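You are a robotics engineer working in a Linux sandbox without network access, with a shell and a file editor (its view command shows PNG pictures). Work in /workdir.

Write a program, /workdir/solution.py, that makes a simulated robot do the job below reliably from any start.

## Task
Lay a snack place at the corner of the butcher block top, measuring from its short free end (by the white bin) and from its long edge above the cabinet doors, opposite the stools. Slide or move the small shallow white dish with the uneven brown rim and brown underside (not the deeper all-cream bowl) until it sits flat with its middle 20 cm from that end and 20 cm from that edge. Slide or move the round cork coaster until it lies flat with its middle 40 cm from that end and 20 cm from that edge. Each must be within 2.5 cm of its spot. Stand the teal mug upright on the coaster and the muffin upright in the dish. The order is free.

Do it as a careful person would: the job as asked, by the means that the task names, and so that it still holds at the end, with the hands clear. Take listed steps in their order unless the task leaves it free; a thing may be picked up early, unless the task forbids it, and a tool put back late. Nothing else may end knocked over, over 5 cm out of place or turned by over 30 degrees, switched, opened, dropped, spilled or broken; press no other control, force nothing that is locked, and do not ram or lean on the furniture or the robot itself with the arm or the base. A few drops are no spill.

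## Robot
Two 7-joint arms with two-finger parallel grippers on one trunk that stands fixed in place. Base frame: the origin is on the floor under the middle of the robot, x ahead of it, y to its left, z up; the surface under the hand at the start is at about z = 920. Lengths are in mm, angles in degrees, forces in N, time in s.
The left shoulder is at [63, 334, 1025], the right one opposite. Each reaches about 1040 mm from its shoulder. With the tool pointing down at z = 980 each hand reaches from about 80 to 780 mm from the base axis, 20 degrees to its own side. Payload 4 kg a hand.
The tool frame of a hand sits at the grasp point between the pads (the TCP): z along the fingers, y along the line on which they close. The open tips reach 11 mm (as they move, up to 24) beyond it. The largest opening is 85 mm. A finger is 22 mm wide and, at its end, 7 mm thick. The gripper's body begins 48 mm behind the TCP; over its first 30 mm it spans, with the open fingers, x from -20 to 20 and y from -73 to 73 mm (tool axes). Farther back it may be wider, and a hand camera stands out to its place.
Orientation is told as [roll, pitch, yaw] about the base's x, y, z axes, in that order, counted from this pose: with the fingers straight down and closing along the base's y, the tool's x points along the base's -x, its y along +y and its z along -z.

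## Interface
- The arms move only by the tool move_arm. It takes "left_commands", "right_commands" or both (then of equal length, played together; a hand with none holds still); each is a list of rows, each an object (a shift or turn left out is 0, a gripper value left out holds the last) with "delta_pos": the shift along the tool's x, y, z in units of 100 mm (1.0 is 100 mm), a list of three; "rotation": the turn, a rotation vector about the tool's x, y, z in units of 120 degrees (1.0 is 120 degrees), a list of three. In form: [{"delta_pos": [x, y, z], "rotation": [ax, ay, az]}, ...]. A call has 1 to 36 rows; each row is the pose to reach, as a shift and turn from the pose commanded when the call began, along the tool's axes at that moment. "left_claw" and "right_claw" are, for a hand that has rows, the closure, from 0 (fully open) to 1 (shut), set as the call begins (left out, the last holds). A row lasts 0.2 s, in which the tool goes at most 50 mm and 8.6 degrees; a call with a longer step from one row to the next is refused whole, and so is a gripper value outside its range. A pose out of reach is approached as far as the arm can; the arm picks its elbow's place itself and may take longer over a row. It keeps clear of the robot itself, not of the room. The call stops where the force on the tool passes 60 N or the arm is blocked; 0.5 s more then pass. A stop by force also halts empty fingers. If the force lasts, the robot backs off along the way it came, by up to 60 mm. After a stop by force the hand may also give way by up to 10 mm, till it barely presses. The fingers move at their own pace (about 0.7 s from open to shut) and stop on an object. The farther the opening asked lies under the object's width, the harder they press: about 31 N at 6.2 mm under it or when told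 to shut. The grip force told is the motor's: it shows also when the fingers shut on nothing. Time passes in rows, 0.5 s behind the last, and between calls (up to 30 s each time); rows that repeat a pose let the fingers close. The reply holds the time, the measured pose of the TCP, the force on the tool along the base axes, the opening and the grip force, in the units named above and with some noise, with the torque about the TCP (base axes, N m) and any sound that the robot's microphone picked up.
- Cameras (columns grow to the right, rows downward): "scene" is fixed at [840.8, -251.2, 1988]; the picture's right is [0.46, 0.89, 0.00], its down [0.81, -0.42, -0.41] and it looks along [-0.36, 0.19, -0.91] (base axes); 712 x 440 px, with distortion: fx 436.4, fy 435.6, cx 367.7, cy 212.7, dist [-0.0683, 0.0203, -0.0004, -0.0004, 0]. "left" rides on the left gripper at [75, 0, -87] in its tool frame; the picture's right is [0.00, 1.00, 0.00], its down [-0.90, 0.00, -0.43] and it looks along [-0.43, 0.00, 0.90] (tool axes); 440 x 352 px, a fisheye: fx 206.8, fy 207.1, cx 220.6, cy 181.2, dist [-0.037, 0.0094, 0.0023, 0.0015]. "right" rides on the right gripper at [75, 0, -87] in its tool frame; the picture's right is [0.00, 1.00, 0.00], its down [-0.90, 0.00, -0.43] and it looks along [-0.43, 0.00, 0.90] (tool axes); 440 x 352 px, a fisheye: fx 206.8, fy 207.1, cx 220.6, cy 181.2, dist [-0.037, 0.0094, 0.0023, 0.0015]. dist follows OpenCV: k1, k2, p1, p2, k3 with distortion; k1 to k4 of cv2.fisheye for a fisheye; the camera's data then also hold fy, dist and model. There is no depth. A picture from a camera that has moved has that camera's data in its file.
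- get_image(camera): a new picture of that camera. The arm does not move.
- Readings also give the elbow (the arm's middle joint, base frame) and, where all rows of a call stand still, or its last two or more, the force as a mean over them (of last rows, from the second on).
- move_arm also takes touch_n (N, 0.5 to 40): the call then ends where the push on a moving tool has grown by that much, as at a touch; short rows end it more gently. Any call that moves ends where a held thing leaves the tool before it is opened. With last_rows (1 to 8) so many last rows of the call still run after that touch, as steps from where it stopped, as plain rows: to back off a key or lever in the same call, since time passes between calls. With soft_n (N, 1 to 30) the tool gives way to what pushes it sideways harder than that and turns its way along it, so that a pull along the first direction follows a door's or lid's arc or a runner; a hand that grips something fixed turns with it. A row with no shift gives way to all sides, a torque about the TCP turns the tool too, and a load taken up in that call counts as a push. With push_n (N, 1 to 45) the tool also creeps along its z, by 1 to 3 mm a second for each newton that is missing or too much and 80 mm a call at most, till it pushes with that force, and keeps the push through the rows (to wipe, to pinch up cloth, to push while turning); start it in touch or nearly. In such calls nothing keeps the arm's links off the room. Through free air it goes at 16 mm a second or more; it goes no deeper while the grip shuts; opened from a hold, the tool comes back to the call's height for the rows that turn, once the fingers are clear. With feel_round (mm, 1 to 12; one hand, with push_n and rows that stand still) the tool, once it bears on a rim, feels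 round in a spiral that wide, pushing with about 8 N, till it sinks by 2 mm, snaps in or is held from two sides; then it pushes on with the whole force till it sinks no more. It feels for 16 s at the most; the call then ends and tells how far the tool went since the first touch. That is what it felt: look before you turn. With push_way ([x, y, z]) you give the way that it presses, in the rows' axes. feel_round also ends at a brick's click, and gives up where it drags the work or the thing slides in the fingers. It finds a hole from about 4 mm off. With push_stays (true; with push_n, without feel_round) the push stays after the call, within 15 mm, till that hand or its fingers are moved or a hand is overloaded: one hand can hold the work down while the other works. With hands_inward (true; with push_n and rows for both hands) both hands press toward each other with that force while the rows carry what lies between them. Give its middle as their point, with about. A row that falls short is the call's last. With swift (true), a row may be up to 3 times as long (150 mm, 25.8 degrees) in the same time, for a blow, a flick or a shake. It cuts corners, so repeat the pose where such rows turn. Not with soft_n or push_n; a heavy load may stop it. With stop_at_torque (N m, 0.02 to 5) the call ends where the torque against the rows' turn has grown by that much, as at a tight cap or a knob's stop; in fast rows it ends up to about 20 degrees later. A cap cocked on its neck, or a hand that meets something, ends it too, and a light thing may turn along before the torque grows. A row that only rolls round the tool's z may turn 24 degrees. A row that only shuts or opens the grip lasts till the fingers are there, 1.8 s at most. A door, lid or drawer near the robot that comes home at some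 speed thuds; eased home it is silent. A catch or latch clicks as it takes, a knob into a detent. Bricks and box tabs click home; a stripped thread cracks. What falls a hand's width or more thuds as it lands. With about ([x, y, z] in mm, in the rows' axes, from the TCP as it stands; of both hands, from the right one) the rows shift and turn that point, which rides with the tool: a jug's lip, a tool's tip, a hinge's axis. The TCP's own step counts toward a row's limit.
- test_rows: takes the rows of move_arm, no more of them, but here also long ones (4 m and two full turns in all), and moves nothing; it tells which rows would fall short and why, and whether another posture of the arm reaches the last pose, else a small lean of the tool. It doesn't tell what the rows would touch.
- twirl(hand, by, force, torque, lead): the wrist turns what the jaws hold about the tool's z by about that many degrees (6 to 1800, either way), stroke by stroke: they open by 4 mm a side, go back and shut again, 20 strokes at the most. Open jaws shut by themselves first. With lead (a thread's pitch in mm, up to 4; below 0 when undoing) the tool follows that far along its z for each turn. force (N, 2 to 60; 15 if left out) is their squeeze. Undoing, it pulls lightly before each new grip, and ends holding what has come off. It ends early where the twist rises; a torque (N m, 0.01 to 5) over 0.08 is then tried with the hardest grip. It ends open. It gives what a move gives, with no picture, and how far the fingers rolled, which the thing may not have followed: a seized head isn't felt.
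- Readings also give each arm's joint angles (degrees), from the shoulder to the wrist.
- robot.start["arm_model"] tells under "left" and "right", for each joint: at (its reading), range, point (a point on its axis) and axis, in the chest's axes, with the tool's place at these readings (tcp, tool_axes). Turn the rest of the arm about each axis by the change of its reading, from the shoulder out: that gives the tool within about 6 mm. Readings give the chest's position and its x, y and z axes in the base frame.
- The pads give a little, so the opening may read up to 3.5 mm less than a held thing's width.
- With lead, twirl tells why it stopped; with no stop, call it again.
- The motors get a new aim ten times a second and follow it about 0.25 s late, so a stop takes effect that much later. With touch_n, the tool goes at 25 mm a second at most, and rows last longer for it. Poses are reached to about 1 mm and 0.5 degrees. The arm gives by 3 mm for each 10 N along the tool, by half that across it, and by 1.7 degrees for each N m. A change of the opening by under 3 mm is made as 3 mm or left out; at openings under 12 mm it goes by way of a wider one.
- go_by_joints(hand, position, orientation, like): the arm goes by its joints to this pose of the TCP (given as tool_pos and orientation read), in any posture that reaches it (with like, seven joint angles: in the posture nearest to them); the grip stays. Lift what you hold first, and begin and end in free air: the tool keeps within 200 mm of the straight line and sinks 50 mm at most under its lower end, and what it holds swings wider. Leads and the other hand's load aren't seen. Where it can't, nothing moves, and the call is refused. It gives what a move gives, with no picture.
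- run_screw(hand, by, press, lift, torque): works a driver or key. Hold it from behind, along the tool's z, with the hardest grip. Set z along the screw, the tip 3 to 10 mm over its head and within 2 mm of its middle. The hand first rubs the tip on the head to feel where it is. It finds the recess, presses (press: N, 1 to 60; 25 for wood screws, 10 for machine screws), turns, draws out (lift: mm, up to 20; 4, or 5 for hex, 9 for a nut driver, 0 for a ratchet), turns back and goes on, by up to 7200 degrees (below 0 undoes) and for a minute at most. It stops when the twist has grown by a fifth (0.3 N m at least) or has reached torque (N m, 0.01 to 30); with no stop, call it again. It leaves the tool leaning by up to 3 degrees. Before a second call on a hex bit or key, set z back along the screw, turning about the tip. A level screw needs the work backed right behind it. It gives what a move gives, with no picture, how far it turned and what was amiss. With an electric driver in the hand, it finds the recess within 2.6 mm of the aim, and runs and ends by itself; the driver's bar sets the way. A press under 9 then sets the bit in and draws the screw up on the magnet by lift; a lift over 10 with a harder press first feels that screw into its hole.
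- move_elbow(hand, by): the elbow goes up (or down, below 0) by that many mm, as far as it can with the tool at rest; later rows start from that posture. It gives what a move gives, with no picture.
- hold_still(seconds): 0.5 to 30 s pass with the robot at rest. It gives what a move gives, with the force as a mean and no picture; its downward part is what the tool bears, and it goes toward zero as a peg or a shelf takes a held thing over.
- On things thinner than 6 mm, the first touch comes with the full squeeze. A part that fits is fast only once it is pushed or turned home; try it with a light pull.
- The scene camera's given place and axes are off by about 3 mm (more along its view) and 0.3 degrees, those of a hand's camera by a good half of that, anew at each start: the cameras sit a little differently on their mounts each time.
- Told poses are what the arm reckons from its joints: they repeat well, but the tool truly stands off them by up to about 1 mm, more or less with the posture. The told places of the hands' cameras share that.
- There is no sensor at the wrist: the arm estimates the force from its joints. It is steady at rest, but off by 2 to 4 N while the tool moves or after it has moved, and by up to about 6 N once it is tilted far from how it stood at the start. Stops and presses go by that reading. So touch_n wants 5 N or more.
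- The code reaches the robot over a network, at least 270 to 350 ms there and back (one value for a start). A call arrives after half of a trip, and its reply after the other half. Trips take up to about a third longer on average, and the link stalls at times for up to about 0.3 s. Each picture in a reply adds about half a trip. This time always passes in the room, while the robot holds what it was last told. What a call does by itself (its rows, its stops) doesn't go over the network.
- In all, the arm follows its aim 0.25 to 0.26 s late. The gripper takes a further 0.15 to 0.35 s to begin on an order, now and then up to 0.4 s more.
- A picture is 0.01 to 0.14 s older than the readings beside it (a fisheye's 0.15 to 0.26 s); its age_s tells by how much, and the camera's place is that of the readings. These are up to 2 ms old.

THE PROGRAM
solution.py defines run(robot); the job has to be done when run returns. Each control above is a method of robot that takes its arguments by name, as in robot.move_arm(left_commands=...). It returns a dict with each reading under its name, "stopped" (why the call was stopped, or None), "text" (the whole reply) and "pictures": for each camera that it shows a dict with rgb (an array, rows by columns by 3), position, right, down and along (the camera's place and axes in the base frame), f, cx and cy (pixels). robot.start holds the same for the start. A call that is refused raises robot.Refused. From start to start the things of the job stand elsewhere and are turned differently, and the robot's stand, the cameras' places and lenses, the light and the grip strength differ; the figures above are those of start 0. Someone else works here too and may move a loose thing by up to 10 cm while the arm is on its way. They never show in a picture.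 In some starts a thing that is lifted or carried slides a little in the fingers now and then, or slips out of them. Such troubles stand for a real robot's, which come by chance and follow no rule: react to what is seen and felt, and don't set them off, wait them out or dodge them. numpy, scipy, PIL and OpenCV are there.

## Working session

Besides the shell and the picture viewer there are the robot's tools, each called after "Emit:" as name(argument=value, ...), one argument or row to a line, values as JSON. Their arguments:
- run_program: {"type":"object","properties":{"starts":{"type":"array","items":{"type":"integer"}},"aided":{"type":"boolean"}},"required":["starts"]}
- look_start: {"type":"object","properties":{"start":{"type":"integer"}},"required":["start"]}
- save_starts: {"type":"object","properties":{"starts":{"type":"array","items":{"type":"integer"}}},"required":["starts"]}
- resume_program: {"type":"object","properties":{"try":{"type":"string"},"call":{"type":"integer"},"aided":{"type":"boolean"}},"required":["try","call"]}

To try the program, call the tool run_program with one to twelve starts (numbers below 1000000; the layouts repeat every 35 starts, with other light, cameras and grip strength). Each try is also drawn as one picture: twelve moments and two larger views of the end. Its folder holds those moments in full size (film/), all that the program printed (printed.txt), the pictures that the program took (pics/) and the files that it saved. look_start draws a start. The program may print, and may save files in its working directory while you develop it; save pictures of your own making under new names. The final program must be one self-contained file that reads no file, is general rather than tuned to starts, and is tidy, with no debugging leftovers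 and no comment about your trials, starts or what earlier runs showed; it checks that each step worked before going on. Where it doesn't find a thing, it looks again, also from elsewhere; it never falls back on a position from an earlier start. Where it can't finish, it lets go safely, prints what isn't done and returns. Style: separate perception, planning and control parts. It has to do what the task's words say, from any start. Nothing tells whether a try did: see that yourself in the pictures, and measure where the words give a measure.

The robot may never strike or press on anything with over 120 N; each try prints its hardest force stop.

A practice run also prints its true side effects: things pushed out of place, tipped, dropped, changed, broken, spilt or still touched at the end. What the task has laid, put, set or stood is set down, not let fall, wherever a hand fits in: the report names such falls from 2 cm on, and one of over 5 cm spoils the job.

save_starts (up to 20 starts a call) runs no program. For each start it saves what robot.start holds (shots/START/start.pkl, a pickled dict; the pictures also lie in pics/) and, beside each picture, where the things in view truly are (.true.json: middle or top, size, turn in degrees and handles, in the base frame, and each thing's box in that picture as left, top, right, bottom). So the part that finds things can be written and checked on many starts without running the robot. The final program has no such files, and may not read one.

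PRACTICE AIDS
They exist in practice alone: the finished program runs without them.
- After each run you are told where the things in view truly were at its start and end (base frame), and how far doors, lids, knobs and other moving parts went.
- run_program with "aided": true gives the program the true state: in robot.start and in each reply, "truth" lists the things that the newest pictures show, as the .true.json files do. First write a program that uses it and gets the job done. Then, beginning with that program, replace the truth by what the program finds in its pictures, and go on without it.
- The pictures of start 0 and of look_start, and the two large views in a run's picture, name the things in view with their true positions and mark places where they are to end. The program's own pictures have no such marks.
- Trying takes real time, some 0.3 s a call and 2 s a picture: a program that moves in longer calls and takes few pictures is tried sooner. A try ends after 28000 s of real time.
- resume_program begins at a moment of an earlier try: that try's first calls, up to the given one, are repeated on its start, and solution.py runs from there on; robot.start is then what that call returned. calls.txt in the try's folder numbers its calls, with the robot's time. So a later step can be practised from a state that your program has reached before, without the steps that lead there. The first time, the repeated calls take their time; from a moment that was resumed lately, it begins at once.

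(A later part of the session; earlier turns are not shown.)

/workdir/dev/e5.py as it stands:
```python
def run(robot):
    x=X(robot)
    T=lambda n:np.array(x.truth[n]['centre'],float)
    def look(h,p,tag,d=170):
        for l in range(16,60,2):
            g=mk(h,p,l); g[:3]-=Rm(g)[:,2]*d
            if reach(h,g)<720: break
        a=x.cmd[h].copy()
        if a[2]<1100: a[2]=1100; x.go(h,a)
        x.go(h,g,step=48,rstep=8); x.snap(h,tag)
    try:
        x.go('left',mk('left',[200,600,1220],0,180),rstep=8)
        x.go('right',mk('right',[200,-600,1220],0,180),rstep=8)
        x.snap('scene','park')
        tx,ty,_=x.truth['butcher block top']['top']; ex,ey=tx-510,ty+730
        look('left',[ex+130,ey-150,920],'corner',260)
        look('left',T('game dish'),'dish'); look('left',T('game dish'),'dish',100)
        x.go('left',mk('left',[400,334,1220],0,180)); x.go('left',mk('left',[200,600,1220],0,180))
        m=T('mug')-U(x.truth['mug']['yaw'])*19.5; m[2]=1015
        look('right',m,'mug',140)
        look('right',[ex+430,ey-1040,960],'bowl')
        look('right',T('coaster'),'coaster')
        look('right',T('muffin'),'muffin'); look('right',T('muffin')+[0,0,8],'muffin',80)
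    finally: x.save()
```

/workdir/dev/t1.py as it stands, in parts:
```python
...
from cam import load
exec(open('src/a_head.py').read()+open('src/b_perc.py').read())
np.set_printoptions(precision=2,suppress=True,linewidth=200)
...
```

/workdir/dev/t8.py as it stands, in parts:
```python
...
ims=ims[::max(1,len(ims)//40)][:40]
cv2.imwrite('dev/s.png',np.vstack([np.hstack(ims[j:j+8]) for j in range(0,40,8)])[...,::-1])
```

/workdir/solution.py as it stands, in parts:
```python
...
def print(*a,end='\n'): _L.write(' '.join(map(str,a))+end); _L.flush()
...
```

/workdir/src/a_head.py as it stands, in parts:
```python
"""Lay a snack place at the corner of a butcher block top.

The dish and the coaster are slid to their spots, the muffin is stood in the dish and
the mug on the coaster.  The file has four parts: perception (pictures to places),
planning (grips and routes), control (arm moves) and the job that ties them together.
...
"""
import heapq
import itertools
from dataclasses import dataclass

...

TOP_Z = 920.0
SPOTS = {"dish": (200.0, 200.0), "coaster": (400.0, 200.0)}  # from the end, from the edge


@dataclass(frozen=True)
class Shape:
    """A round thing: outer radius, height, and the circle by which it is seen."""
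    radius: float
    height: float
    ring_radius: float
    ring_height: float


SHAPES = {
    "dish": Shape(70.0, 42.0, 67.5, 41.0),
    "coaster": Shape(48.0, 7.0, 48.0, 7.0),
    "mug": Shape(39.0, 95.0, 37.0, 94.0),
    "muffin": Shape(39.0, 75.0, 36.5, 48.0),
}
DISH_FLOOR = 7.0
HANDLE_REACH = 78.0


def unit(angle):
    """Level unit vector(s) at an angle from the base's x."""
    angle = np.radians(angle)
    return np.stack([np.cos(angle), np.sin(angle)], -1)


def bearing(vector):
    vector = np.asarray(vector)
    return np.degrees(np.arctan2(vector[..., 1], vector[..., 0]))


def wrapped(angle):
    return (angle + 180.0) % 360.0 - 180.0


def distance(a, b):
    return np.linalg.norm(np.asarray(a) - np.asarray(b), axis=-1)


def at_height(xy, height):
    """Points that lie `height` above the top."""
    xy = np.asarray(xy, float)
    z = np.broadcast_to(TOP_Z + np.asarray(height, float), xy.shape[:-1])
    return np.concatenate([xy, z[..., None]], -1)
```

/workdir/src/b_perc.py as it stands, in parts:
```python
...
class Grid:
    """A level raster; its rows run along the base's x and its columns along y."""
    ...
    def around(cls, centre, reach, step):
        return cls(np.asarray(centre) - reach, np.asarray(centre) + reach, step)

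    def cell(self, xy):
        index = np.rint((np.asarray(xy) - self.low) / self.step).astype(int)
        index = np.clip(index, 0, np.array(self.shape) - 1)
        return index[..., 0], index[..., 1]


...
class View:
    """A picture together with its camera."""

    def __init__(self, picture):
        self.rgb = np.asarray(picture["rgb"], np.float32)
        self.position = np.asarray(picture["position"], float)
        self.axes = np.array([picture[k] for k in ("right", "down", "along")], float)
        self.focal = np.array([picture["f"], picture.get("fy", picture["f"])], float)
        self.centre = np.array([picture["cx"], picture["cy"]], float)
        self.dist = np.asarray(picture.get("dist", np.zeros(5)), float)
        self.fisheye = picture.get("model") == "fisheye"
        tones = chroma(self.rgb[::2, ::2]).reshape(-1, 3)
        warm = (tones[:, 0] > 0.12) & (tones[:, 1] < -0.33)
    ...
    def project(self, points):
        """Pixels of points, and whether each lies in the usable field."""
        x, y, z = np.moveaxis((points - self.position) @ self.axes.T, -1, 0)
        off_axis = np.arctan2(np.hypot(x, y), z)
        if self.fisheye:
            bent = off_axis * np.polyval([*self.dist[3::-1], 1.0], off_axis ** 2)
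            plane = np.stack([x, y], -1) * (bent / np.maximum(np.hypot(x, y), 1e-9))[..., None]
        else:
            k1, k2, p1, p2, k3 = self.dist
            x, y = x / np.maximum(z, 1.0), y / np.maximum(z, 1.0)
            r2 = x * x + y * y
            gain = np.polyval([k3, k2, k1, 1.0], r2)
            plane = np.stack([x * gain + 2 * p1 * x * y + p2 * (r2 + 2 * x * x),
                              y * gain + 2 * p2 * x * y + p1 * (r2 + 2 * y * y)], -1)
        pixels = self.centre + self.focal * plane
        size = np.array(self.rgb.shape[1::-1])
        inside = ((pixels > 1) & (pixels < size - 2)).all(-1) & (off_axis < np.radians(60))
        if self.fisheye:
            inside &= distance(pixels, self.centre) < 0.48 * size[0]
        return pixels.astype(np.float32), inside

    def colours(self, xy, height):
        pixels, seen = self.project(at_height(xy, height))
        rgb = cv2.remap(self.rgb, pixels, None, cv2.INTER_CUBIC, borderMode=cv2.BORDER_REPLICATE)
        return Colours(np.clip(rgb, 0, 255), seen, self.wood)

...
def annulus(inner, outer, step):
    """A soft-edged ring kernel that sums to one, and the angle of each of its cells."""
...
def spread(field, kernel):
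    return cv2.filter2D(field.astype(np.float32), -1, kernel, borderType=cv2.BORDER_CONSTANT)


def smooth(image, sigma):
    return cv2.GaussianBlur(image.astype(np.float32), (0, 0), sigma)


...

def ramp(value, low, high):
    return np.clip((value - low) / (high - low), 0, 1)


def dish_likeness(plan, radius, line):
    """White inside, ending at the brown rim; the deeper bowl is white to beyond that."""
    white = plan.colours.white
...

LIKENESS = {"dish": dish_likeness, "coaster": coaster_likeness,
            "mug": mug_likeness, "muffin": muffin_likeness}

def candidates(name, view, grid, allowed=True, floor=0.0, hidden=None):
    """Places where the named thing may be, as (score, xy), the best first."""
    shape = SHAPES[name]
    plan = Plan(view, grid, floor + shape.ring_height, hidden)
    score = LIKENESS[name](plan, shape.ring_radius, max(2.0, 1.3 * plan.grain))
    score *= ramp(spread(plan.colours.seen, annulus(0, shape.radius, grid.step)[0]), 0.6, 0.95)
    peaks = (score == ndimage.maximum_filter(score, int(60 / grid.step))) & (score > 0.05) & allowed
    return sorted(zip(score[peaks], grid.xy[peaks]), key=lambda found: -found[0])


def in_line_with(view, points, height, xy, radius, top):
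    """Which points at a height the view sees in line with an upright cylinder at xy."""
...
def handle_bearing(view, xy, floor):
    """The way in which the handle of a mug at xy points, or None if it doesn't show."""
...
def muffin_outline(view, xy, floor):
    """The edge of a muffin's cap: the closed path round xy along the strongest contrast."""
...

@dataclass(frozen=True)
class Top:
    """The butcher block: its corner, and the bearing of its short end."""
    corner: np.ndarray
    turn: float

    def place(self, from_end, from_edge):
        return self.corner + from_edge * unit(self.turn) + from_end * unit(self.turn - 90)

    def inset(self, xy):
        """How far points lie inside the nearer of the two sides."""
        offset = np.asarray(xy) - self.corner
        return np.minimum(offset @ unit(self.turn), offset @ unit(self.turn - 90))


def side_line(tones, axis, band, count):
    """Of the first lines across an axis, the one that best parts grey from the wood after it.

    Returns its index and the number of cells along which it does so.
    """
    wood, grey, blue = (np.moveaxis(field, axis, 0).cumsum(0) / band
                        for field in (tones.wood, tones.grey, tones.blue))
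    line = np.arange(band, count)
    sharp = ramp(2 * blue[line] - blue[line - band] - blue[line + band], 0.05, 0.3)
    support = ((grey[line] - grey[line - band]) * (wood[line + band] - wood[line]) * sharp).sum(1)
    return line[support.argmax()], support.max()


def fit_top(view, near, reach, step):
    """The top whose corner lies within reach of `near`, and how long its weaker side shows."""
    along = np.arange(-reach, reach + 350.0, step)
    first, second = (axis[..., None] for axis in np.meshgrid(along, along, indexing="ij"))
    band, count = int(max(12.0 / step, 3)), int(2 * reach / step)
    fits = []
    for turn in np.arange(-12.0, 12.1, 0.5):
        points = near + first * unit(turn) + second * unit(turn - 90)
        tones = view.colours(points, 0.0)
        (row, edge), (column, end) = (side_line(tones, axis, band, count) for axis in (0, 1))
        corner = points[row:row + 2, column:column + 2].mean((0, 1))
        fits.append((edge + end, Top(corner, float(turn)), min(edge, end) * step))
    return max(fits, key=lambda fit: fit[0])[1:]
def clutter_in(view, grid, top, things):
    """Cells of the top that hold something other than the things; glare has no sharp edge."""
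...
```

```bash
cd /workdir && python - <<'E'
s=open('src/a_head.py').read()
s=s.replace("import heapq\n","")
a=s.index('@dataclass(frozen=True)\nclass Shape'); b=s.index('def unit')
s=s[:s.index('TOP_Z =')]+'''TOP_Z = 920.0
SPOTS = {"dish": (200.0, 200.0), "coaster": (400.0, 200.0)}  # from the end, from the edge
BASE_OF = {"muffin": "dish", "mug": "coaster"}


@dataclass(frozen=True)
class Shape:
    """A round thing, the circle by which it is seen, and the level at which it bears a load."""
    radius: float
    height: float
    ring_radius: float
    ring_height: float
    seat: float = 0.0


SHAPES = {
    "dish": Shape(70.0, 42.0, 67.5, 41.0, seat=7.0),
    "muffin": Shape(39.0, 75.0, 36.5, 48.0),
    "coaster": Shape(48.0, 7.0, 48.0, 7.0, seat=7.0),
    "mug": Shape(39.0, 95.0, 37.0, 94.0),
}
HANDLE_REACH = 78.0


class Setback(Exception):
    """A step didn't work; the job looks afresh and goes on from what it finds."""


'''+s[b:]
s=s.replace('''def at_height''','''def ramp(value, low, high):
    """0 at low, 1 at high, and level beyond them."""
    return np.clip((value - low) / (high - low), 0, 1)


def at_height''')
open('src/a_head.py','w').write(s)

s=open('src/b_perc.py').read()
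s=s.replace('''def ramp(value, low, high):
    return np.clip((value - low) / (high - low), 0, 1)


''','')
s=s.replace('''    """A picture together with its camera."""

    def __init__(self, picture):
''','''    """A picture with its camera; for a hand's camera, also the opening of the fingers."""

    def __init__(self, picture, opening=None):
        self.opening = opening
''')
s=s.replace('''        """Pixels of points, and whether each lies in the usable field."""
        x, y, z = np.moveaxis((points - self.position) @ self.axes.T, -1, 0)
        off_axis = np.arctan2(np.hypot(x, y), z)
''','''        """Pixels of points, and whether each lies in the usable field."""
        x, y, z = np.moveaxis((points - self.position) @ self.axes.T, -1, 0)
        off_axis = np.arctan2(np.hypot(x, y), z)
        clear = True if self.opening is None else ~self.behind_fingers(x, y, z)
''')
s=s.replace('''        return pixels.astype(np.float32), inside
''','''        return pixels.astype(np.float32), inside & clear

    def behind_fingers(self, x, y, z):
        """Whether rays, given in the camera's axes, cross the gripper's plane where it is solid."""
        length = 75.0 / np.maximum(0.9 * y + 0.43 * z, 1e-6)
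        aside, ahead = np.abs(x) * length, (0.9 * z - 0.43 * y) * length - 87.0
        half = self.opening / 2
        tips = 46.0 - 0.15 * half ** 2 / 20.0
        finger = (aside > 0.85 * half - 2) & (aside < 1.17 * half + 16 + 0.9 * np.maximum(8 - ahead, 0))
        return (finger & (ahead < tips)) | (ahead < -40)
''')
s=s.replace('''def candidates(name, view, grid, allowed=True, floor=0.0, hidden=None):''','''def candidates(name, view, grid, allowed, floor=0.0, hidden=None):''')
s=s.replace("score *= ramp(spread(plan.colours.seen, annulus(0, shape.radius, grid.step)[0]), 0.6, 0.95)","score *= ramp(spread(plan.colours.seen, annulus(0, shape.radius, grid.step)[0]), *IN_VIEW[view.fisheye])")
s=s.replace('''LIKENESS = {''','''IN_VIEW = {False: (0.6, 0.95), True: (0.35, 0.6)}
LIKENESS = {''')
a=s.index('@dataclass(frozen=True)\nclass Top')
s=s[:a]+'''@dataclass(frozen=True)
class Thing:
    """Where a thing stands; a mug also has its handle's bearing, a muffin its outline."""
    xy: np.ndarray
    floor: float = 0.0
    handle: float = None
    outline: np.ndarray = None


def floor_under(name, xy, things):
    """The height of what the named thing would stand on at xy."""
    base = BASE_OF.get(name)
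    if base in things and distance(xy, things[base].xy) < 48:
        return SHAPES[base].seat
    return 0.0


def sight(name, view, near, reach, things):
    """The named thing as a hand's view shows it within reach of a place, or None."""
    grid = Grid.around(near, reach + 90, 1.0 if reach < 150 else 2.0)
    hidden = None
    if name == "coaster" and "mug" in things:
        mug = SHAPES["mug"]
        hidden = in_line_with(view, grid.xy, SHAPES[name].height, things["mug"].xy,
                              mug.radius + 3, things["mug"].floor + mug.height)
    found = candidates(name, view, grid, distance(grid.xy, near) < reach,
                       floor_under(name, near, things), hidden)
    if not found or found[0][0] < 0.43:
        return None
    xy = found[0][1]
    floor = floor_under(name, xy, things)
    if name == "mug":
        return Thing(xy, floor, handle=handle_bearing(view, xy, floor))
    if name == "muffin":
        outline = muffin_outline(view, xy, floor)
        return Thing(outline_middle(outline), floor, outline=outline)
    return Thing(xy)


def outline_middle(outline):
    """The point that lies most nearly midway between the sides, whichever way is across."""
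    across = unit(np.arange(0.0, 180.0, 10.0))
    extents = outline @ across.T
    return np.linalg.lstsq(across, (extents.max(0) + extents.min(0)) / 2, rcond=None)[0]


def shift_in_hand(before, after, point):
    """How far a held, speckled thing with its top at `point` has moved between two hand views."""
    def texture(view):
        light = np.log(view.rgb.mean(-1) + 4.0)
        return np.clip(128 + 250 * (smooth(light, 1.0) - smooth(light, 8.0)), 0, 255).astype(np.uint8)

    middle, depth = before.project(point)[0], distance(point, before.position)
    grain = depth / before.focal[0]
    mask = cv2.circle(np.zeros(before.rgb.shape[:2], np.uint8), (int(middle[0]), int(middle[1])),
                      int(22 / grain), 255, -1)
    first, second = texture(before), texture(after)
    marks = cv2.goodFeaturesToTrack(first, 20, 0.02, 8, mask=mask)
    if marks is None or len(marks) < 4:
        return np.inf
    moved = cv2.calcOpticalFlowPyrLK(first, second, marks, None, winSize=(21, 21), maxLevel=1)[0]
    fit, agree = cv2.estimateAffinePartial2D(marks - middle, moved - middle, ransacReprojThreshold=2.0)
    if fit is None or agree.mean() < 0.5:
        return np.inf
    sunk = depth * (1 / np.hypot(*fit[:, 0]) - 1)
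    return float(np.hypot(sunk, grain * np.hypot(*fit[:, 2])))


'''+s[a:]
open('src/b_perc.py','w').write(s)
E
cat > src/c_plan.py <<'E'
# ======================================================================================
# Planning
# ======================================================================================
# A pose is an array [x, y, z, lean x, lean y, yaw]: the TCP, the way in which the fingers
# lean from straight down (its length in degrees), and the turn about the fingers.

SHOULDERS = {"left": np.array([63.0, 334.0, 1025.0]), "right": np.array([63.0, -334.0, 1025.0])}
WRIST_TO_TCP = 309.5
WRIST_REACH = 714.0
INNER_REACH = 195.0
TRAVEL_HEIGHT = 160.0
CLUTTER_HEIGHT = 60.0
FINGERS_DOWN = np.diag([-1.0, 1.0, -1.0])
CARRY_LIFT = {"dish": 0.0, "coaster": 0.0, "muffin": 12.0, "mug": 18.0}
RIM_LIFT = {"dish": 0.0, "coaster": 0.0, "muffin": 50.0, "mug": 18.0}


def tool_axes(poses):
    """The tool's axes, as columns, for one pose or many."""
    flat = np.radians(np.reshape(poses, (-1, 6)))
    zero = np.zeros(len(flat))
    lean = Rotation.from_rotvec(np.stack([flat[:, 4], -flat[:, 3], zero], -1))
    yaw = Rotation.from_rotvec(np.stack([zero, zero, flat[:, 5]], -1))
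    return ((lean * yaw).as_matrix() @ FINGERS_DOWN).reshape(*np.shape(poses)[:-1], 3, 3)


def within_reach(hand, poses):
    offset = poses[..., :3] - SHOULDERS[hand]
    wrist = offset - WRIST_TO_TCP * tool_axes(poses)[..., 2]
    return (np.linalg.norm(wrist, axis=-1) < WRIST_REACH) & (distance(offset[..., :2], 0) > INNER_REACH)


@dataclass(frozen=True)
class Grip:
    """How a hand stands to a thing.  It turns with the arm, so it holds at any place."""
    hand: str
    height: float
    lean: float = 0.0
    skew: float = 0.0   # of the lean, from straight away from the shoulder
    roll: float = 180.0  # at 180 the fingers close across the lean, with the camera ahead
    ahead: float = 0.0  # of the TCP from the thing's middle, along the lean
    aside: float = 0.0  # and to the left of that
    opening: float = 85.0

    def heading(self, xy):
        return bearing(xy - SHOULDERS[self.hand][:2]) + self.skew

    def pose(self, xy, lift=0.0, back=0.0):
        """The pose with the thing at xy and lifted, drawn back along the fingers."""
        heading, lean = self.heading(xy), np.radians(self.lean)
        place = xy + (self.ahead - back * np.sin(lean)) * unit(heading) + self.aside * unit(heading + 90)
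        return np.concatenate([at_height(place, self.height + lift + back * np.cos(lean)),
                               self.lean * unit(heading), (heading + self.roll)[..., None]], -1)

    def hover(self, xy, floor=0.0):
        """The pose drawn back to the height at which the hand travels."""
        return self.pose(xy, floor, (TRAVEL_HEIGHT - self.height - floor) / np.cos(np.radians(self.lean)))

    def parts(self):
        """The hand as discs across its axis: x, y, z in the tool's frame, and radius."""
        half = self.opening / 2
        finger = np.array([[0, half + 4, 15, 12], [0, half + 10, -20, 15],
                           [0, half + 10, -48, 22], [0, 48, -70, 24]])
        body = [[0, 0, -48, 25], [0, 0, -85, 45], [0, 0, -150, 50], [75, 0, -80, 28]]
        return np.vstack([finger, finger * [1, -1, 1, 1], body])


def grips_for(name, thing):
    """The ways to take a thing, each with a cost for how awkward it is."""
    for hand in SHOULDERS:
        if name == "dish":
            for lean, skew, roll in itertools.product((22, 30), (0, -25, 25, -50, 50), (90, 270)):
                yield Grip(hand, 40, lean, skew, roll, ahead=-62, opening=38), lean - 22 + abs(skew) / 40
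        elif name == "coaster":
            for lean, skew in itertools.product((0, 10, 20, 30), (0, -45, 45, -90, 90)):
                yield Grip(hand, 30, lean, skew, opening=34), lean / 8 + abs(skew) / 60
        elif name == "muffin":
            for lean, skew in itertools.product(range(12, 61, 6), (0, -20, 20, -40, 40)):
                ahead, down = 8 * unit(90 - lean)
                yield (Grip(hand, SHAPES[name].ring_height - down, lean, skew, ahead=ahead),
                       (lean / 20) ** 2 + abs(skew) / 40)
        else:
            for lean, skew, side in itertools.product((0, 8, 16, 22), range(-90, 91, 30), (-1, 1)):
                grip = Grip(hand, 78, lean, skew, aside=35 * side, opening=34)
                pinch = grip.heading(thing.xy) + 90 * side
                if thing.handle is not None and abs(wrapped(pinch - thing.handle)) > 55:
                    yield grip, (lean / 10) ** 2 + abs(skew) / 60


def look_pose(xy, height, back=220.0):
    """A hand, and its pose, for a look from above at something of a height at xy."""
    hand = min(SHOULDERS, key=lambda side: distance(xy, SHOULDERS[side][:2]))
    shoulder = SHOULDERS[hand][:2]
    way, span = unit(bearing(xy - shoulder)), max(distance(xy, shoulder), INNER_REACH + 25)
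    for short, lean in itertools.product((0, 100, 200, 400), (14, 8, 2, 20, 26, 32, 38, 44, 50)):
        pose = Grip(hand, height, lean).pose(shoulder + (span - short) * way, back=back)
        if within_reach(hand, pose):
            return hand, pose
    raise Setback("a place to be looked at is out of reach")


def park_pose(hand):
    """Beside the trunk, where the arm hides nothing from the scene camera."""
    place = SHOULDERS[hand][:2] + 300 * unit(63 * np.sign(SHOULDERS[hand][1]))
    return Grip(hand, 300).pose(place)


def discs_of(name, thing):
    """A thing as upright cylinders: middle, radius, height of the top."""
    shape = SHAPES[name]
    top = thing.floor + shape.height
    if name != "mug":
        return [(thing.xy, shape.radius, top)]
    if thing.handle is None:
        return [(thing.xy, HANDLE_REACH, top)]
    return [(thing.xy, shape.radius, top), (thing.xy + (HANDLE_REACH - 18) * unit(thing.handle), 18, top)]


class Room:
    """The free space on the top: what the clutter and the given things leave."""

    def __init__(self, top, grid, clutter, things):
        self.top, self.grid = top, grid
        self.to_clutter = np.full(grid.shape, 1e3)
        if clutter.any():
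            self.to_clutter = ndimage.distance_transform_edt(~clutter) * grid.step
        self.discs = [disc for name, thing in things.items() for disc in discs_of(name, thing)]

    def gap(self, xy, radius, bottom):
        """The gap to the nearest obstacle of a cylinder whose foot is at the height `bottom`."""
        spans = [(self.to_clutter[self.grid.cell(xy)], CLUTTER_HEIGHT)]
        spans += [(distance(xy, middle) - size, top) for middle, size, top in self.discs]
        return np.min([np.where(bottom > top, np.hypot(np.maximum(span - radius, 0), 2 * (bottom - top)),
                                span - radius) for span, top in spans], axis=0)

    def crowding(self, name, thing, grip, xy):
        """A cost for how tight it is for the thing and the hand that holds it, at places xy."""
        lift = CARRY_LIFT[name]
        gaps = [self.top.inset(xy) - SHAPES[name].radius]
        turn = grip.heading(xy) - grip.heading(thing.xy)
        for middle, radius, _ in discs_of(name, thing):
            arm = distance(middle, thing.xy) * unit(bearing(middle - thing.xy) + turn)
            gaps.append(self.gap(xy + arm, radius, lift))
        poses = grip.pose(xy, thing.floor)
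        axes = tool_axes(poses)
        for *centre, radius in grip.parts():
            point = poses[..., :3] + axes @ centre
            bottom = point[..., 2] - TOP_Z - radius * np.sin(np.radians(grip.lean))
            gaps.append(self.gap(point[..., :2], radius, bottom))
        gaps = np.array(gaps)
        return (4 * ramp(gaps, 45, 0) ** 2 + 60 * ramp(gaps, 6, -24)).sum(0)


def find_route(name, thing, grip, goal, room):
    """The best smooth curve on which to take a thing to its goal, and its cost."""
    grid = Grid(np.minimum(thing.xy, goal) - 260, np.maximum(thing.xy, goal) + 260, 8.0)
    toll = 1 + room.crowding(name, thing, grip, grid.xy)
    toll += 1e3 * ~within_reach(grip.hand, grip.pose(grid.xy, CARRY_LIFT[name]))
    ways = unit(bearing(goal - thing.xy) + np.arange(0.0, 360.0, 15.0))
    lengths = np.array([distance(goal, thing.xy) / 3, 60.0, 170.0, 330.0])
    pulls = (lengths[:, None, None] * ways).reshape(-1, 2)
    t = np.linspace(0.0, 1.0, 48)[:, None]
    curves = ((1 - t) ** 3 * thing.xy + 3 * (1 - t) ** 2 * t * (thing.xy + pulls[:, None, None])
              + 3 * (1 - t) * t ** 2 * (goal - pulls[None, :, None]) + t ** 3 * goal).reshape(-1, len(t), 2)
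    costs = (distance(curves[:, 1:], curves[:, :-1]) * toll[grid.cell(curves[:, 1:])]).sum(1)
    return curves[costs.argmin()], costs.min()


def choose_grip(name, thing, goal, room, failed):
    """The grip that best takes a thing to its goal; those like a failed one cost more."""
    ends, ranked = np.array([thing.xy, goal]), []
    for grip, cost in grips_for(name, thing):
        poses = np.array([grip.hover(ends), grip.pose(ends), grip.pose(ends, RIM_LIFT[name])])
        if within_reach(grip.hand, poses).all():
            cost += room.crowding(name, thing, grip, ends).sum()
            cost += sum(3 * ramp(abs(wrapped(grip.heading(thing.xy) - way)), 40, 0) for way in failed)
            ranked.append((cost, grip))
    if not ranked:
        return None
    ranked = sorted(ranked, key=lambda entry: entry[0])[:6]
    return min(ranked, key=lambda entry: entry[0] + find_route(name, thing, entry[1], goal, room)[1] / 100)[1]


def free_place(name, near, room):
    """A place close to `near` where the named thing is out of the way of both spots."""
    places = Grid.around(near, 300.0, 10.0).xy.reshape(-1, 2)
    radius = HANDLE_REACH if name == "mug" else SHAPES[name].radius
    gaps = [room.gap(places, radius, 0.0), room.top.inset(places) - radius]
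    gaps += [distance(places, room.top.place(*spot)) - SHAPES[base].radius - radius
             for base, spot in SPOTS.items()]
    return places[(distance(places, near) + 2e3 * ramp(np.min(gaps, axis=0), 70, -30)).argmin()]


def unmet_goals(top, things):
    """The things that aren't yet where they belong, in the order in which they are seen to."""
    unmet = []
    for load, base in BASE_OF.items():
        loaded = load in things and things[load].floor > 0
        if base not in things or distance(things[base].xy, top.place(*SPOTS[base])) > (17 if loaded else 10):
            unmet.append(base)
        slack = {"muffin": 22, "mug": 13}[load]
        if not (loaded and base in things and distance(things[load].xy, things[base].xy) < slack):
            unmet.append(load)
    return unmet


def in_the_way(base, spot, things):
    """A thing that rests on the base or stands on its spot, if there is one."""
    for name, thing in things.items():
        on_it = BASE_OF.get(name) == base and thing.floor > 0
        on_spot = any(distance(middle, spot) < radius + SHAPES[base].radius + 5
                      for middle, radius, _ in discs_of(name, thing))
        if name != base and (on_it or on_spot):
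            return name
    return None


E
cat > src/d_ctrl.py <<'E'
# ======================================================================================
# Control
# ======================================================================================

FULL_OPENING = 85.0
MAX_ROWS = 36


def paced(poses, step):
    """Rows along a chain of poses that start and end gently and stay within `step` mm."""
    changes = np.diff(poses, axis=0)
    turns = distance(changes[:, 3:5], 0) + np.abs(changes[:, 5])
    efforts = np.maximum(distance(changes[:, :3], 0) / step, turns / 7.5) + 1e-6
    along = np.concatenate([[0.0], efforts.cumsum()])
    t = np.linspace(0.0, 1.0, int(np.ceil(1.4 * along[-1])) + 1)[1:]
    marks = (t - 0.06 * np.sin(2 * np.pi * t)) * along[-1]
    return np.stack([np.interp(marks, along, column) for column in poses.T], -1)


def swing(hand, start, end):
    """Poses from start to end round the shoulder, never nearer to it than the ends are."""
    shoulder = SHOULDERS[hand][:2]
    t = np.linspace(0.0, 1.0, 30)
    ends = np.array([start, end])
    azimuths = bearing(ends[:, :2] - shoulder)
    leans = (ends[:, 3] + 1j * ends[:, 4]) * np.exp(-1j * np.radians(azimuths))
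    azimuth, span, z, lean, yaw = (a + (b - a) * t for a, b in (
        azimuths, distance(ends[:, :2], shoulder), ends[:, 2], leans, ends[:, 5]))
    lean = lean * np.exp(1j * np.radians(azimuth))
    return np.column_stack([shoulder + span[:, None] * unit(azimuth), z, lean.real, lean.imag, yaw])


class Arms:
    """Moves the hands by poses in the base frame; only one is ever out over the top."""

    def __init__(self, robot):
        self.robot, self.reading = robot, robot.start
        self.aims = {hand: self.measured(hand) for hand in SHOULDERS}

    def measured(self, hand):
        position = np.asarray(self.reading[f"{hand}_tool_pos"], float)
        turn = Rotation.from_euler("xyz", self.reading[f"{hand}_orientation"], degrees=True)
        fingers = turn.apply([0.0, 0.0, -1.0])
        lean = np.degrees(np.arccos(np.clip(-fingers[2], -1, 1))) * unit(bearing(fingers))
        upright = Rotation.from_rotvec([-lean[1], lean[0], 0.0], degrees=True) * turn
        azimuth = bearing(position - SHOULDERS[hand])
        yaw = azimuth + (bearing(upright.apply([1.0, 0.0, 0.0])) - azimuth) % 360
        return np.array([*position, *lean, yaw])

    def pose(self, hand):
        """Where the hand is, turned as it was last told unless it plainly is otherwise."""
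        pose = self.measured(hand)
        if np.abs(pose[3:] - self.aims[hand][3:]).max() < 1.2:
            pose[3:] = self.aims[hand][3:]
        return pose

    def width(self, hand):
        return self.reading[f"{hand}_width"]

    def squeeze(self, hand):
        return self.reading[f"{hand}_finger_force"]

    def view(self, camera):
        picture = self.robot.get_image(camera=camera)["pictures"][camera]
        return View(picture, self.width(camera) if camera in SHOULDERS else None)

    def play(self, hand, poses, opening=None, **options):
        """Run through poses, one a row; returns why it stopped early, or None."""
        if opening is not None:
            options[f"{hand}_claw"] = float(np.clip(1 - opening / FULL_OPENING, 0, 1))
        for batch in np.array_split(poses, -(-len(poses) // MAX_ROWS)):
            start = self.pose(hand)
            axes = tool_axes(start)
            shifts = (batch[:, :3] - start[:3]) @ axes / 100
            turns = Rotation.from_matrix(axes.T @ tool_axes(batch)).as_rotvec(degrees=True) / 120
            rows = [{"delta_pos": shift.tolist(), "rotation": turn.tolist()}
                    for shift, turn in zip(shifts, turns)]
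            try:
                self.reading = self.robot.move_arm(**{f"{hand}_commands": rows}, **options)
            except self.robot.Refused as refusal:
                raise Setback(f"a move was refused: {refusal}") from refusal
            self.aims[hand] = batch[-1]
            if self.reading["stopped"]:
                self.aims[hand] = batch[distance(batch[:, :3], self.measured(hand)[:3]).argmin()]
                return self.reading["stopped"]
        return None

    def follow(self, hand, poses, step, **options):
        """Go through a pose or a chain of them; returns why it stopped early, or None."""
        return self.play(hand, paced(np.vstack([self.pose(hand), poses]), step), **options)

    def go(self, hand, poses, step, **options):
        """As follow, but the hand has to get there."""
        stopped = self.follow(hand, poses, step, **options)
        if stopped or distance(self.measured(hand)[:3], np.reshape(poses, (-1, 6))[-1, :3]) > 10:
            raise Setback(f"the {hand} hand didn't get where it was sent: {stopped or 'it fell short'}")

    def stay(self, hand, rows=1, **options):
        """Keep the pose while the fingers move or a push builds up."""
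        return self.play(hand, np.tile(self.pose(hand), (rows, 1)), **options)

    def withdraw(self, hand):
        """Draw the hand back along its fingers to the height at which it travels."""
        pose = self.pose(hand)
        fingers, rise = tool_axes(pose)[:, 2], TOP_Z + TRAVEL_HEIGHT - pose[2]
        if rise > 10:
            pose[:3] += fingers * rise / min(fingers[2], -0.4)
            self.go(hand, pose, 25)

    def fly(self, hand, pose, opening=FULL_OPENING):
        self.withdraw(hand)
        self.go(hand, swing(hand, self.pose(hand), pose), 46, opening=opening)

    def park(self, hands=tuple(SHOULDERS)):
        for hand in hands:
            if distance(self.measured(hand)[:3], park_pose(hand)[:3]) > 10:
                self.fly(hand, park_pose(hand))

    def travel(self, hand, pose, opening=FULL_OPENING):
        """Bring one hand, above everything on the top, to a pose; the other is parked first."""
        self.park([other for other in SHOULDERS if other != hand])
        self.fly(hand, pose, opening)


E
cat > src/e_job.py <<'E'
# ======================================================================================
# The job
# ======================================================================================

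MAX_ROUNDS = 20
LAST_LOOK = {"dish": 60.0, "muffin": 60.0, "coaster": 35.0, "mug": 55.0}  # short of the grip
WAITING_DISTANCE = 145.0
MUFFIN_SQUEEZE = 10.5
GOAL_WORDS = {"dish": "the dish on its spot", "muffin": "the muffin upright in the dish",
              "coaster": "the coaster on its spot", "mug": "the mug upright on the coaster"}


class Lookout:
    """Keeps track of where the top and the things are, and points the cameras to find out."""

    def __init__(self, arms):
        self.arms = arms
        self.top = self.grid = self.clutter = None
        self.things = {}

    def look_at(self, xy, height, **options):
        hand, pose = look_pose(xy, height, **options)
        self.arms.travel(hand, pose)
        return self.arms.view(hand)

    def find_top(self, scene):
        """Measure the corner from close by, trying along the edge if it isn't where it seemed."""
        shoulder = SHOULDERS["left"][:2]
        rough, _ = fit_top(scene, shoulder + [200, 50], 350.0, 5.0)
        guesses = [rough.corner] + [shoulder + [200, left] for left in (100, 300, -100)]
        for guess in guesses:
            for _ in range(3):
                view = self.look_at(Top(guess, 0.0).place(150, 130), 0.0, back=260.0)
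                top, shown = fit_top(view, guess, 160.0, 2.0)
                if shown < 120:
                    break
                if distance(top.corner, guess) < 40:
                    return top
                guess = top.corner
        raise Setback("the corner of the top wasn't found")

    def locate(self, name, guesses):
        """Find a thing with a hand's camera: at the guesses, or else anywhere on the top."""
        sweep = [self.top.place(end, edge) for edge in (170, 470) for end in (200, 480, 760, 1040)]
        for guess in [*guesses, *sweep]:
            thing = sight(name, self.look_at(guess, SHAPES[name].ring_height), guess, 220, self.things)
            if thing:
                near = thing.xy
                if distance(near, guess) > 50:
                    self.look_at(near, SHAPES[name].ring_height)
                thing = sight(name, self.arms.view(look_pose(near if distance(near, guess) > 50 else guess, 0)[0]), near, 30, self.things)
            if thing:
                self.things[name] = thing
                return
        self.things.pop(name, None)

    def covered(self, name):
        """Whether this is the coaster with the mug on it."""
        return name == "coaster" and name in self.things and getattr(self.things.get("mug"), "floor", 0) > 0

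    def survey(self):
        """Look over the whole top, and closely at each thing that isn't where it was known to be."""
        self.arms.park()
        scene = self.arms.view("scene")
        self.top = self.top or self.find_top(scene)
        corners = np.array([self.top.place(end, edge) for end in (-80, 1250) for edge in (-80, 800)])
        grid = Grid(corners.min(0), corners.max(0), 2.0)
        for name in SHAPES:
            found = candidates(name, scene, grid, self.top.inset(grid.xy) > 0)
            known = [self.things[name].xy] if name in self.things else []
            if self.covered(name):
                unchanged = not any(score > 0.65 and distance(xy, known[0]) > 25 for score, xy in found)
            else:
                unchanged = any(score > 0.3 and distance(xy, old) < 25 for score, xy in found[:2] for old in known)
            if not unchanged:
                self.locate(name, [xy for score, xy in found[:2] if score > 0.5] + known
                            + [xy for score, xy in found[:2] if score <= 0.5])
        self.settle()
        self.grid = Grid(corners.min(0), corners.max(0), 4.0)
        self.clutter = clutter_in(scene, self.grid, self.top, self.things)

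    def settle(self):
        """Work out anew which things stand on their bases."""
        for name, thing in self.things.items():
            self.things[name] = replace(thing, floor=floor_under(name, thing.xy, self.things))

    def inspect(self):
        """Measure every thing again from close by."""
        for name in list(self.things):
            if not self.covered(name):
                self.locate(name, [self.things[name].xy])
        self.settle()

    def confirm(self, name, view):
        """Refine a thing's place from a view; it has to be about where it was."""
        old = self.things[name]
        new = sight(name, view, old.xy, 16, self.things)
        if new is None:
            del self.things[name]
            raise Setback(f"the {name} is no longer where it was seen")
        self.things[name] = replace(new, handle=old.handle)
        return self.things[name]

    def room(self, *leave_out):
        things = {name: thing for name, thing in self.things.items() if name not in leave_out}
        return Room(self.top, self.grid, self.clutter, things)


class Move:
    """Takes one thing to a goal with one grip."""

    def __init__(self, arms, lookout, name, goal, grip, room):
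        self.arms, self.lookout = arms, lookout
        self.name, self.goal, self.grip, self.room = name, goal, grip, room
        self.hand, self.thing = grip.hand, lookout.things[name]
        self.in_hand = None

    def run(self):
        self.arms.travel(self.hand, self.grip.hover(self.thing.xy, self.thing.floor), self.grip.opening)
        try:
            self.close_in()
            route, _ = find_route(self.name, self.thing, self.grip, self.goal, self.room)
            {"dish": self.slide, "coaster": self.drag}.get(self.name, self.carry)(route)
        finally:
            self.arms.stay(self.hand, opening=self.grip.opening)
            self.arms.withdraw(self.hand)

    def close_in(self):
        """Look at the thing from the hover and again from just short of the grip."""
        self.thing = self.lookout.confirm(self.name, self.arms.view(self.hand))
        self.arms.go(self.hand, self.grip.pose(self.thing.xy, self.thing.floor, LAST_LOOK[self.name]), 20)
        self.thing = self.lookout.confirm(self.name, self.arms.view(self.hand))
        self.arms.go(self.hand, self.grip.pose(self.thing.xy, self.thing.floor, LAST_LOOK[self.name] - 8), 20)

    def reach_in(self):
        pose = self.grip.pose(self.thing.xy, self.thing.floor)
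        self.arms.follow(self.hand, pose, 10, touch_n=8)
        if distance(self.arms.measured(self.hand)[:3], pose[:3]) > 6:
            raise Setback(f"the fingers met something on their way to the {self.name}")

    def pinch(self):
        """Shut the fingers on a wall of the thing."""
        self.reach_in()
        self.arms.stay(self.hand, opening=0.0)
        if not self.holds():
            raise Setback(f"the fingers didn't get the {self.name}'s wall")

    def cradle(self):
        """Close on the muffin just enough to bear it."""
        self.reach_in()
        if sight(self.name, self.arms.view(self.hand), self.thing.xy, 14, self.lookout.things) is None:
            raise Setback("the muffin isn't between the fingers")
        width = np.ptp(self.thing.outline @ unit(self.grip.heading(self.thing.xy) + 90))
        self.arms.stay(self.hand, opening=np.clip(width - MUFFIN_SQUEEZE, 61.0, 67.0))
        if self.arms.squeeze(self.hand) < 2.5:
            self.arms.stay(self.hand, opening=self.arms.width(self.hand) - 3.5)
        if not self.holds():
            raise Setback("the fingers didn't get the muffin")
        self.in_hand = self.arms.view(self.hand)

    def holds(self):
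        if self.name == "muffin":
            return self.arms.squeeze(self.hand) > 0.9
        return 2.5 < self.arms.width(self.hand) < 14

    def check_hold(self, view):
        if not self.holds():
            raise Setback(f"the {self.name} slipped out of the fingers")
        if self.in_hand:
            top = at_height(self.thing.xy, self.thing.floor + SHAPES[self.name].height - 5)
            if shift_in_hand(self.in_hand, view, top) > 5:
                raise Setback(f"the {self.name} shifted in the fingers")

    def level_route(self, route):
        """Poses along the route at the height at which the hand now is."""
        poses = self.grip.pose(route[1:])
        poses[:, 2] = self.arms.measured(self.hand)[2]
        return poses

    def slide(self, route):
        self.pinch()
        self.arms.go(self.hand, self.level_route(route), 22)

    def drag(self, route):
        """Press the fingertips on the coaster and draw it along."""
        down = tool_axes(self.grip.pose(self.thing.xy)).T @ [0.0, 0.0, -1.0]
        push = {"push_n": 10, "push_way": down.tolist()}
        self.arms.go(self.hand, self.grip.pose(self.thing.xy, 12.0), 10)
        if not self.arms.follow(self.hand, self.grip.pose(self.thing.xy, -5.0), 3, touch_n=6):
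            raise Setback("the fingertips didn't meet the coaster")
        self.arms.stay(self.hand, 6, **push)
        self.arms.go(self.hand, self.level_route(route), 18, **push)

    def carry(self, route):
        """Carry the thing low over the top, and rise only to clear the rim of its base."""
        name, grip, hand = self.name, self.grip, self.hand
        floor = floor_under(name, self.goal, self.lookout.things)
        self.cradle() if name == "muffin" else self.pinch()
        lift = CARRY_LIFT[name] + self.thing.floor
        place = self.thing.xy
        try:
            self.arms.go(hand, grip.pose(place, lift), 6)
            self.check_hold(self.arms.view(hand))
            if floor > self.thing.floor:
                near = np.flatnonzero(distance(route, self.goal) < WAITING_DISTANCE)[0]
                if near > 1:
                    self.arms.go(hand, grip.pose(route[1:near], lift), 26)
                    place = route[near - 1]
                view = self.arms.view(hand)
                self.check_hold(view)
                route = np.linspace(place, self.find_base(view), 8)
            if floor != self.thing.floor:
                lift = RIM_LIFT[name]
                self.arms.go(hand, grip.pose(place, lift), 14)
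            self.arms.go(hand, grip.pose(route[1:], lift), 26)
        except Setback:
            if self.holds():
                self.set_down(self.arms.pose(hand), 0.0 if lift != CARRY_LIFT[name] + floor else self.thing.floor)
            raise
        self.set_down(grip.pose(route[-1]), floor)

    def find_base(self, view):
        """Where the base is now: by the carrying hand's view, or else by the scene camera's."""
        base = BASE_OF[self.name]
        others = {name: thing for name, thing in self.lookout.things.items() if name != self.name}
        if sight(base, view, self.goal, 15, others) or sight(base, self.arms.view("scene"), self.goal, 25, others):
            return self.goal
        if sight(base, view, self.goal, 130, others):
            raise Setback(f"the {base} is no longer where it was seen")
        return self.goal

    def set_down(self, pose, floor):
        """Lower the held thing onto what lies at the height `floor`."""
        pose = np.array([*pose[:2], TOP_Z + self.grip.height + floor, *pose[3:]])
        if self.name == "muffin":
            self.arms.follow(self.hand, [pose + [0, 0, 10, 0, 0, 0]], 14)
            self.arms.follow(self.hand, pose, 4, touch_n=8)
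        else:
            self.arms.follow(self.hand, pose - [0, 0, 12, 0, 0, 0], 2.5, touch_n=5)


class Job:
    def __init__(self, robot):
        self.arms = Arms(robot)
        self.lookout = Lookout(self.arms)
        self.failed_ways = {name: [] for name in SHAPES}

    def unmet(self):
        top = self.lookout.top
        return unmet_goals(top, self.lookout.things) if top else list(SHAPES)

    def run(self):
        """Look, see to the next thing that is out of place, and so on till all is checked."""
        checked = False
        for _ in range(MAX_ROUNDS):
            try:
                self.lookout.survey()
                if self.advance():
                    checked = False
                elif checked:
                    return
                else:
                    self.lookout.inspect()
                    checked = True
            except Setback as setback:
                print(f"Starting over: {setback}.")
                checked = False

    def advance(self):
        """Make the next move; False if there is none that can be made."""
        things, top = self.lookout.things, self.lookout.top
        unmet = self.unmet()
        for name in unmet:
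            if name not in things or BASE_OF.get(name) in unmet:
                continue
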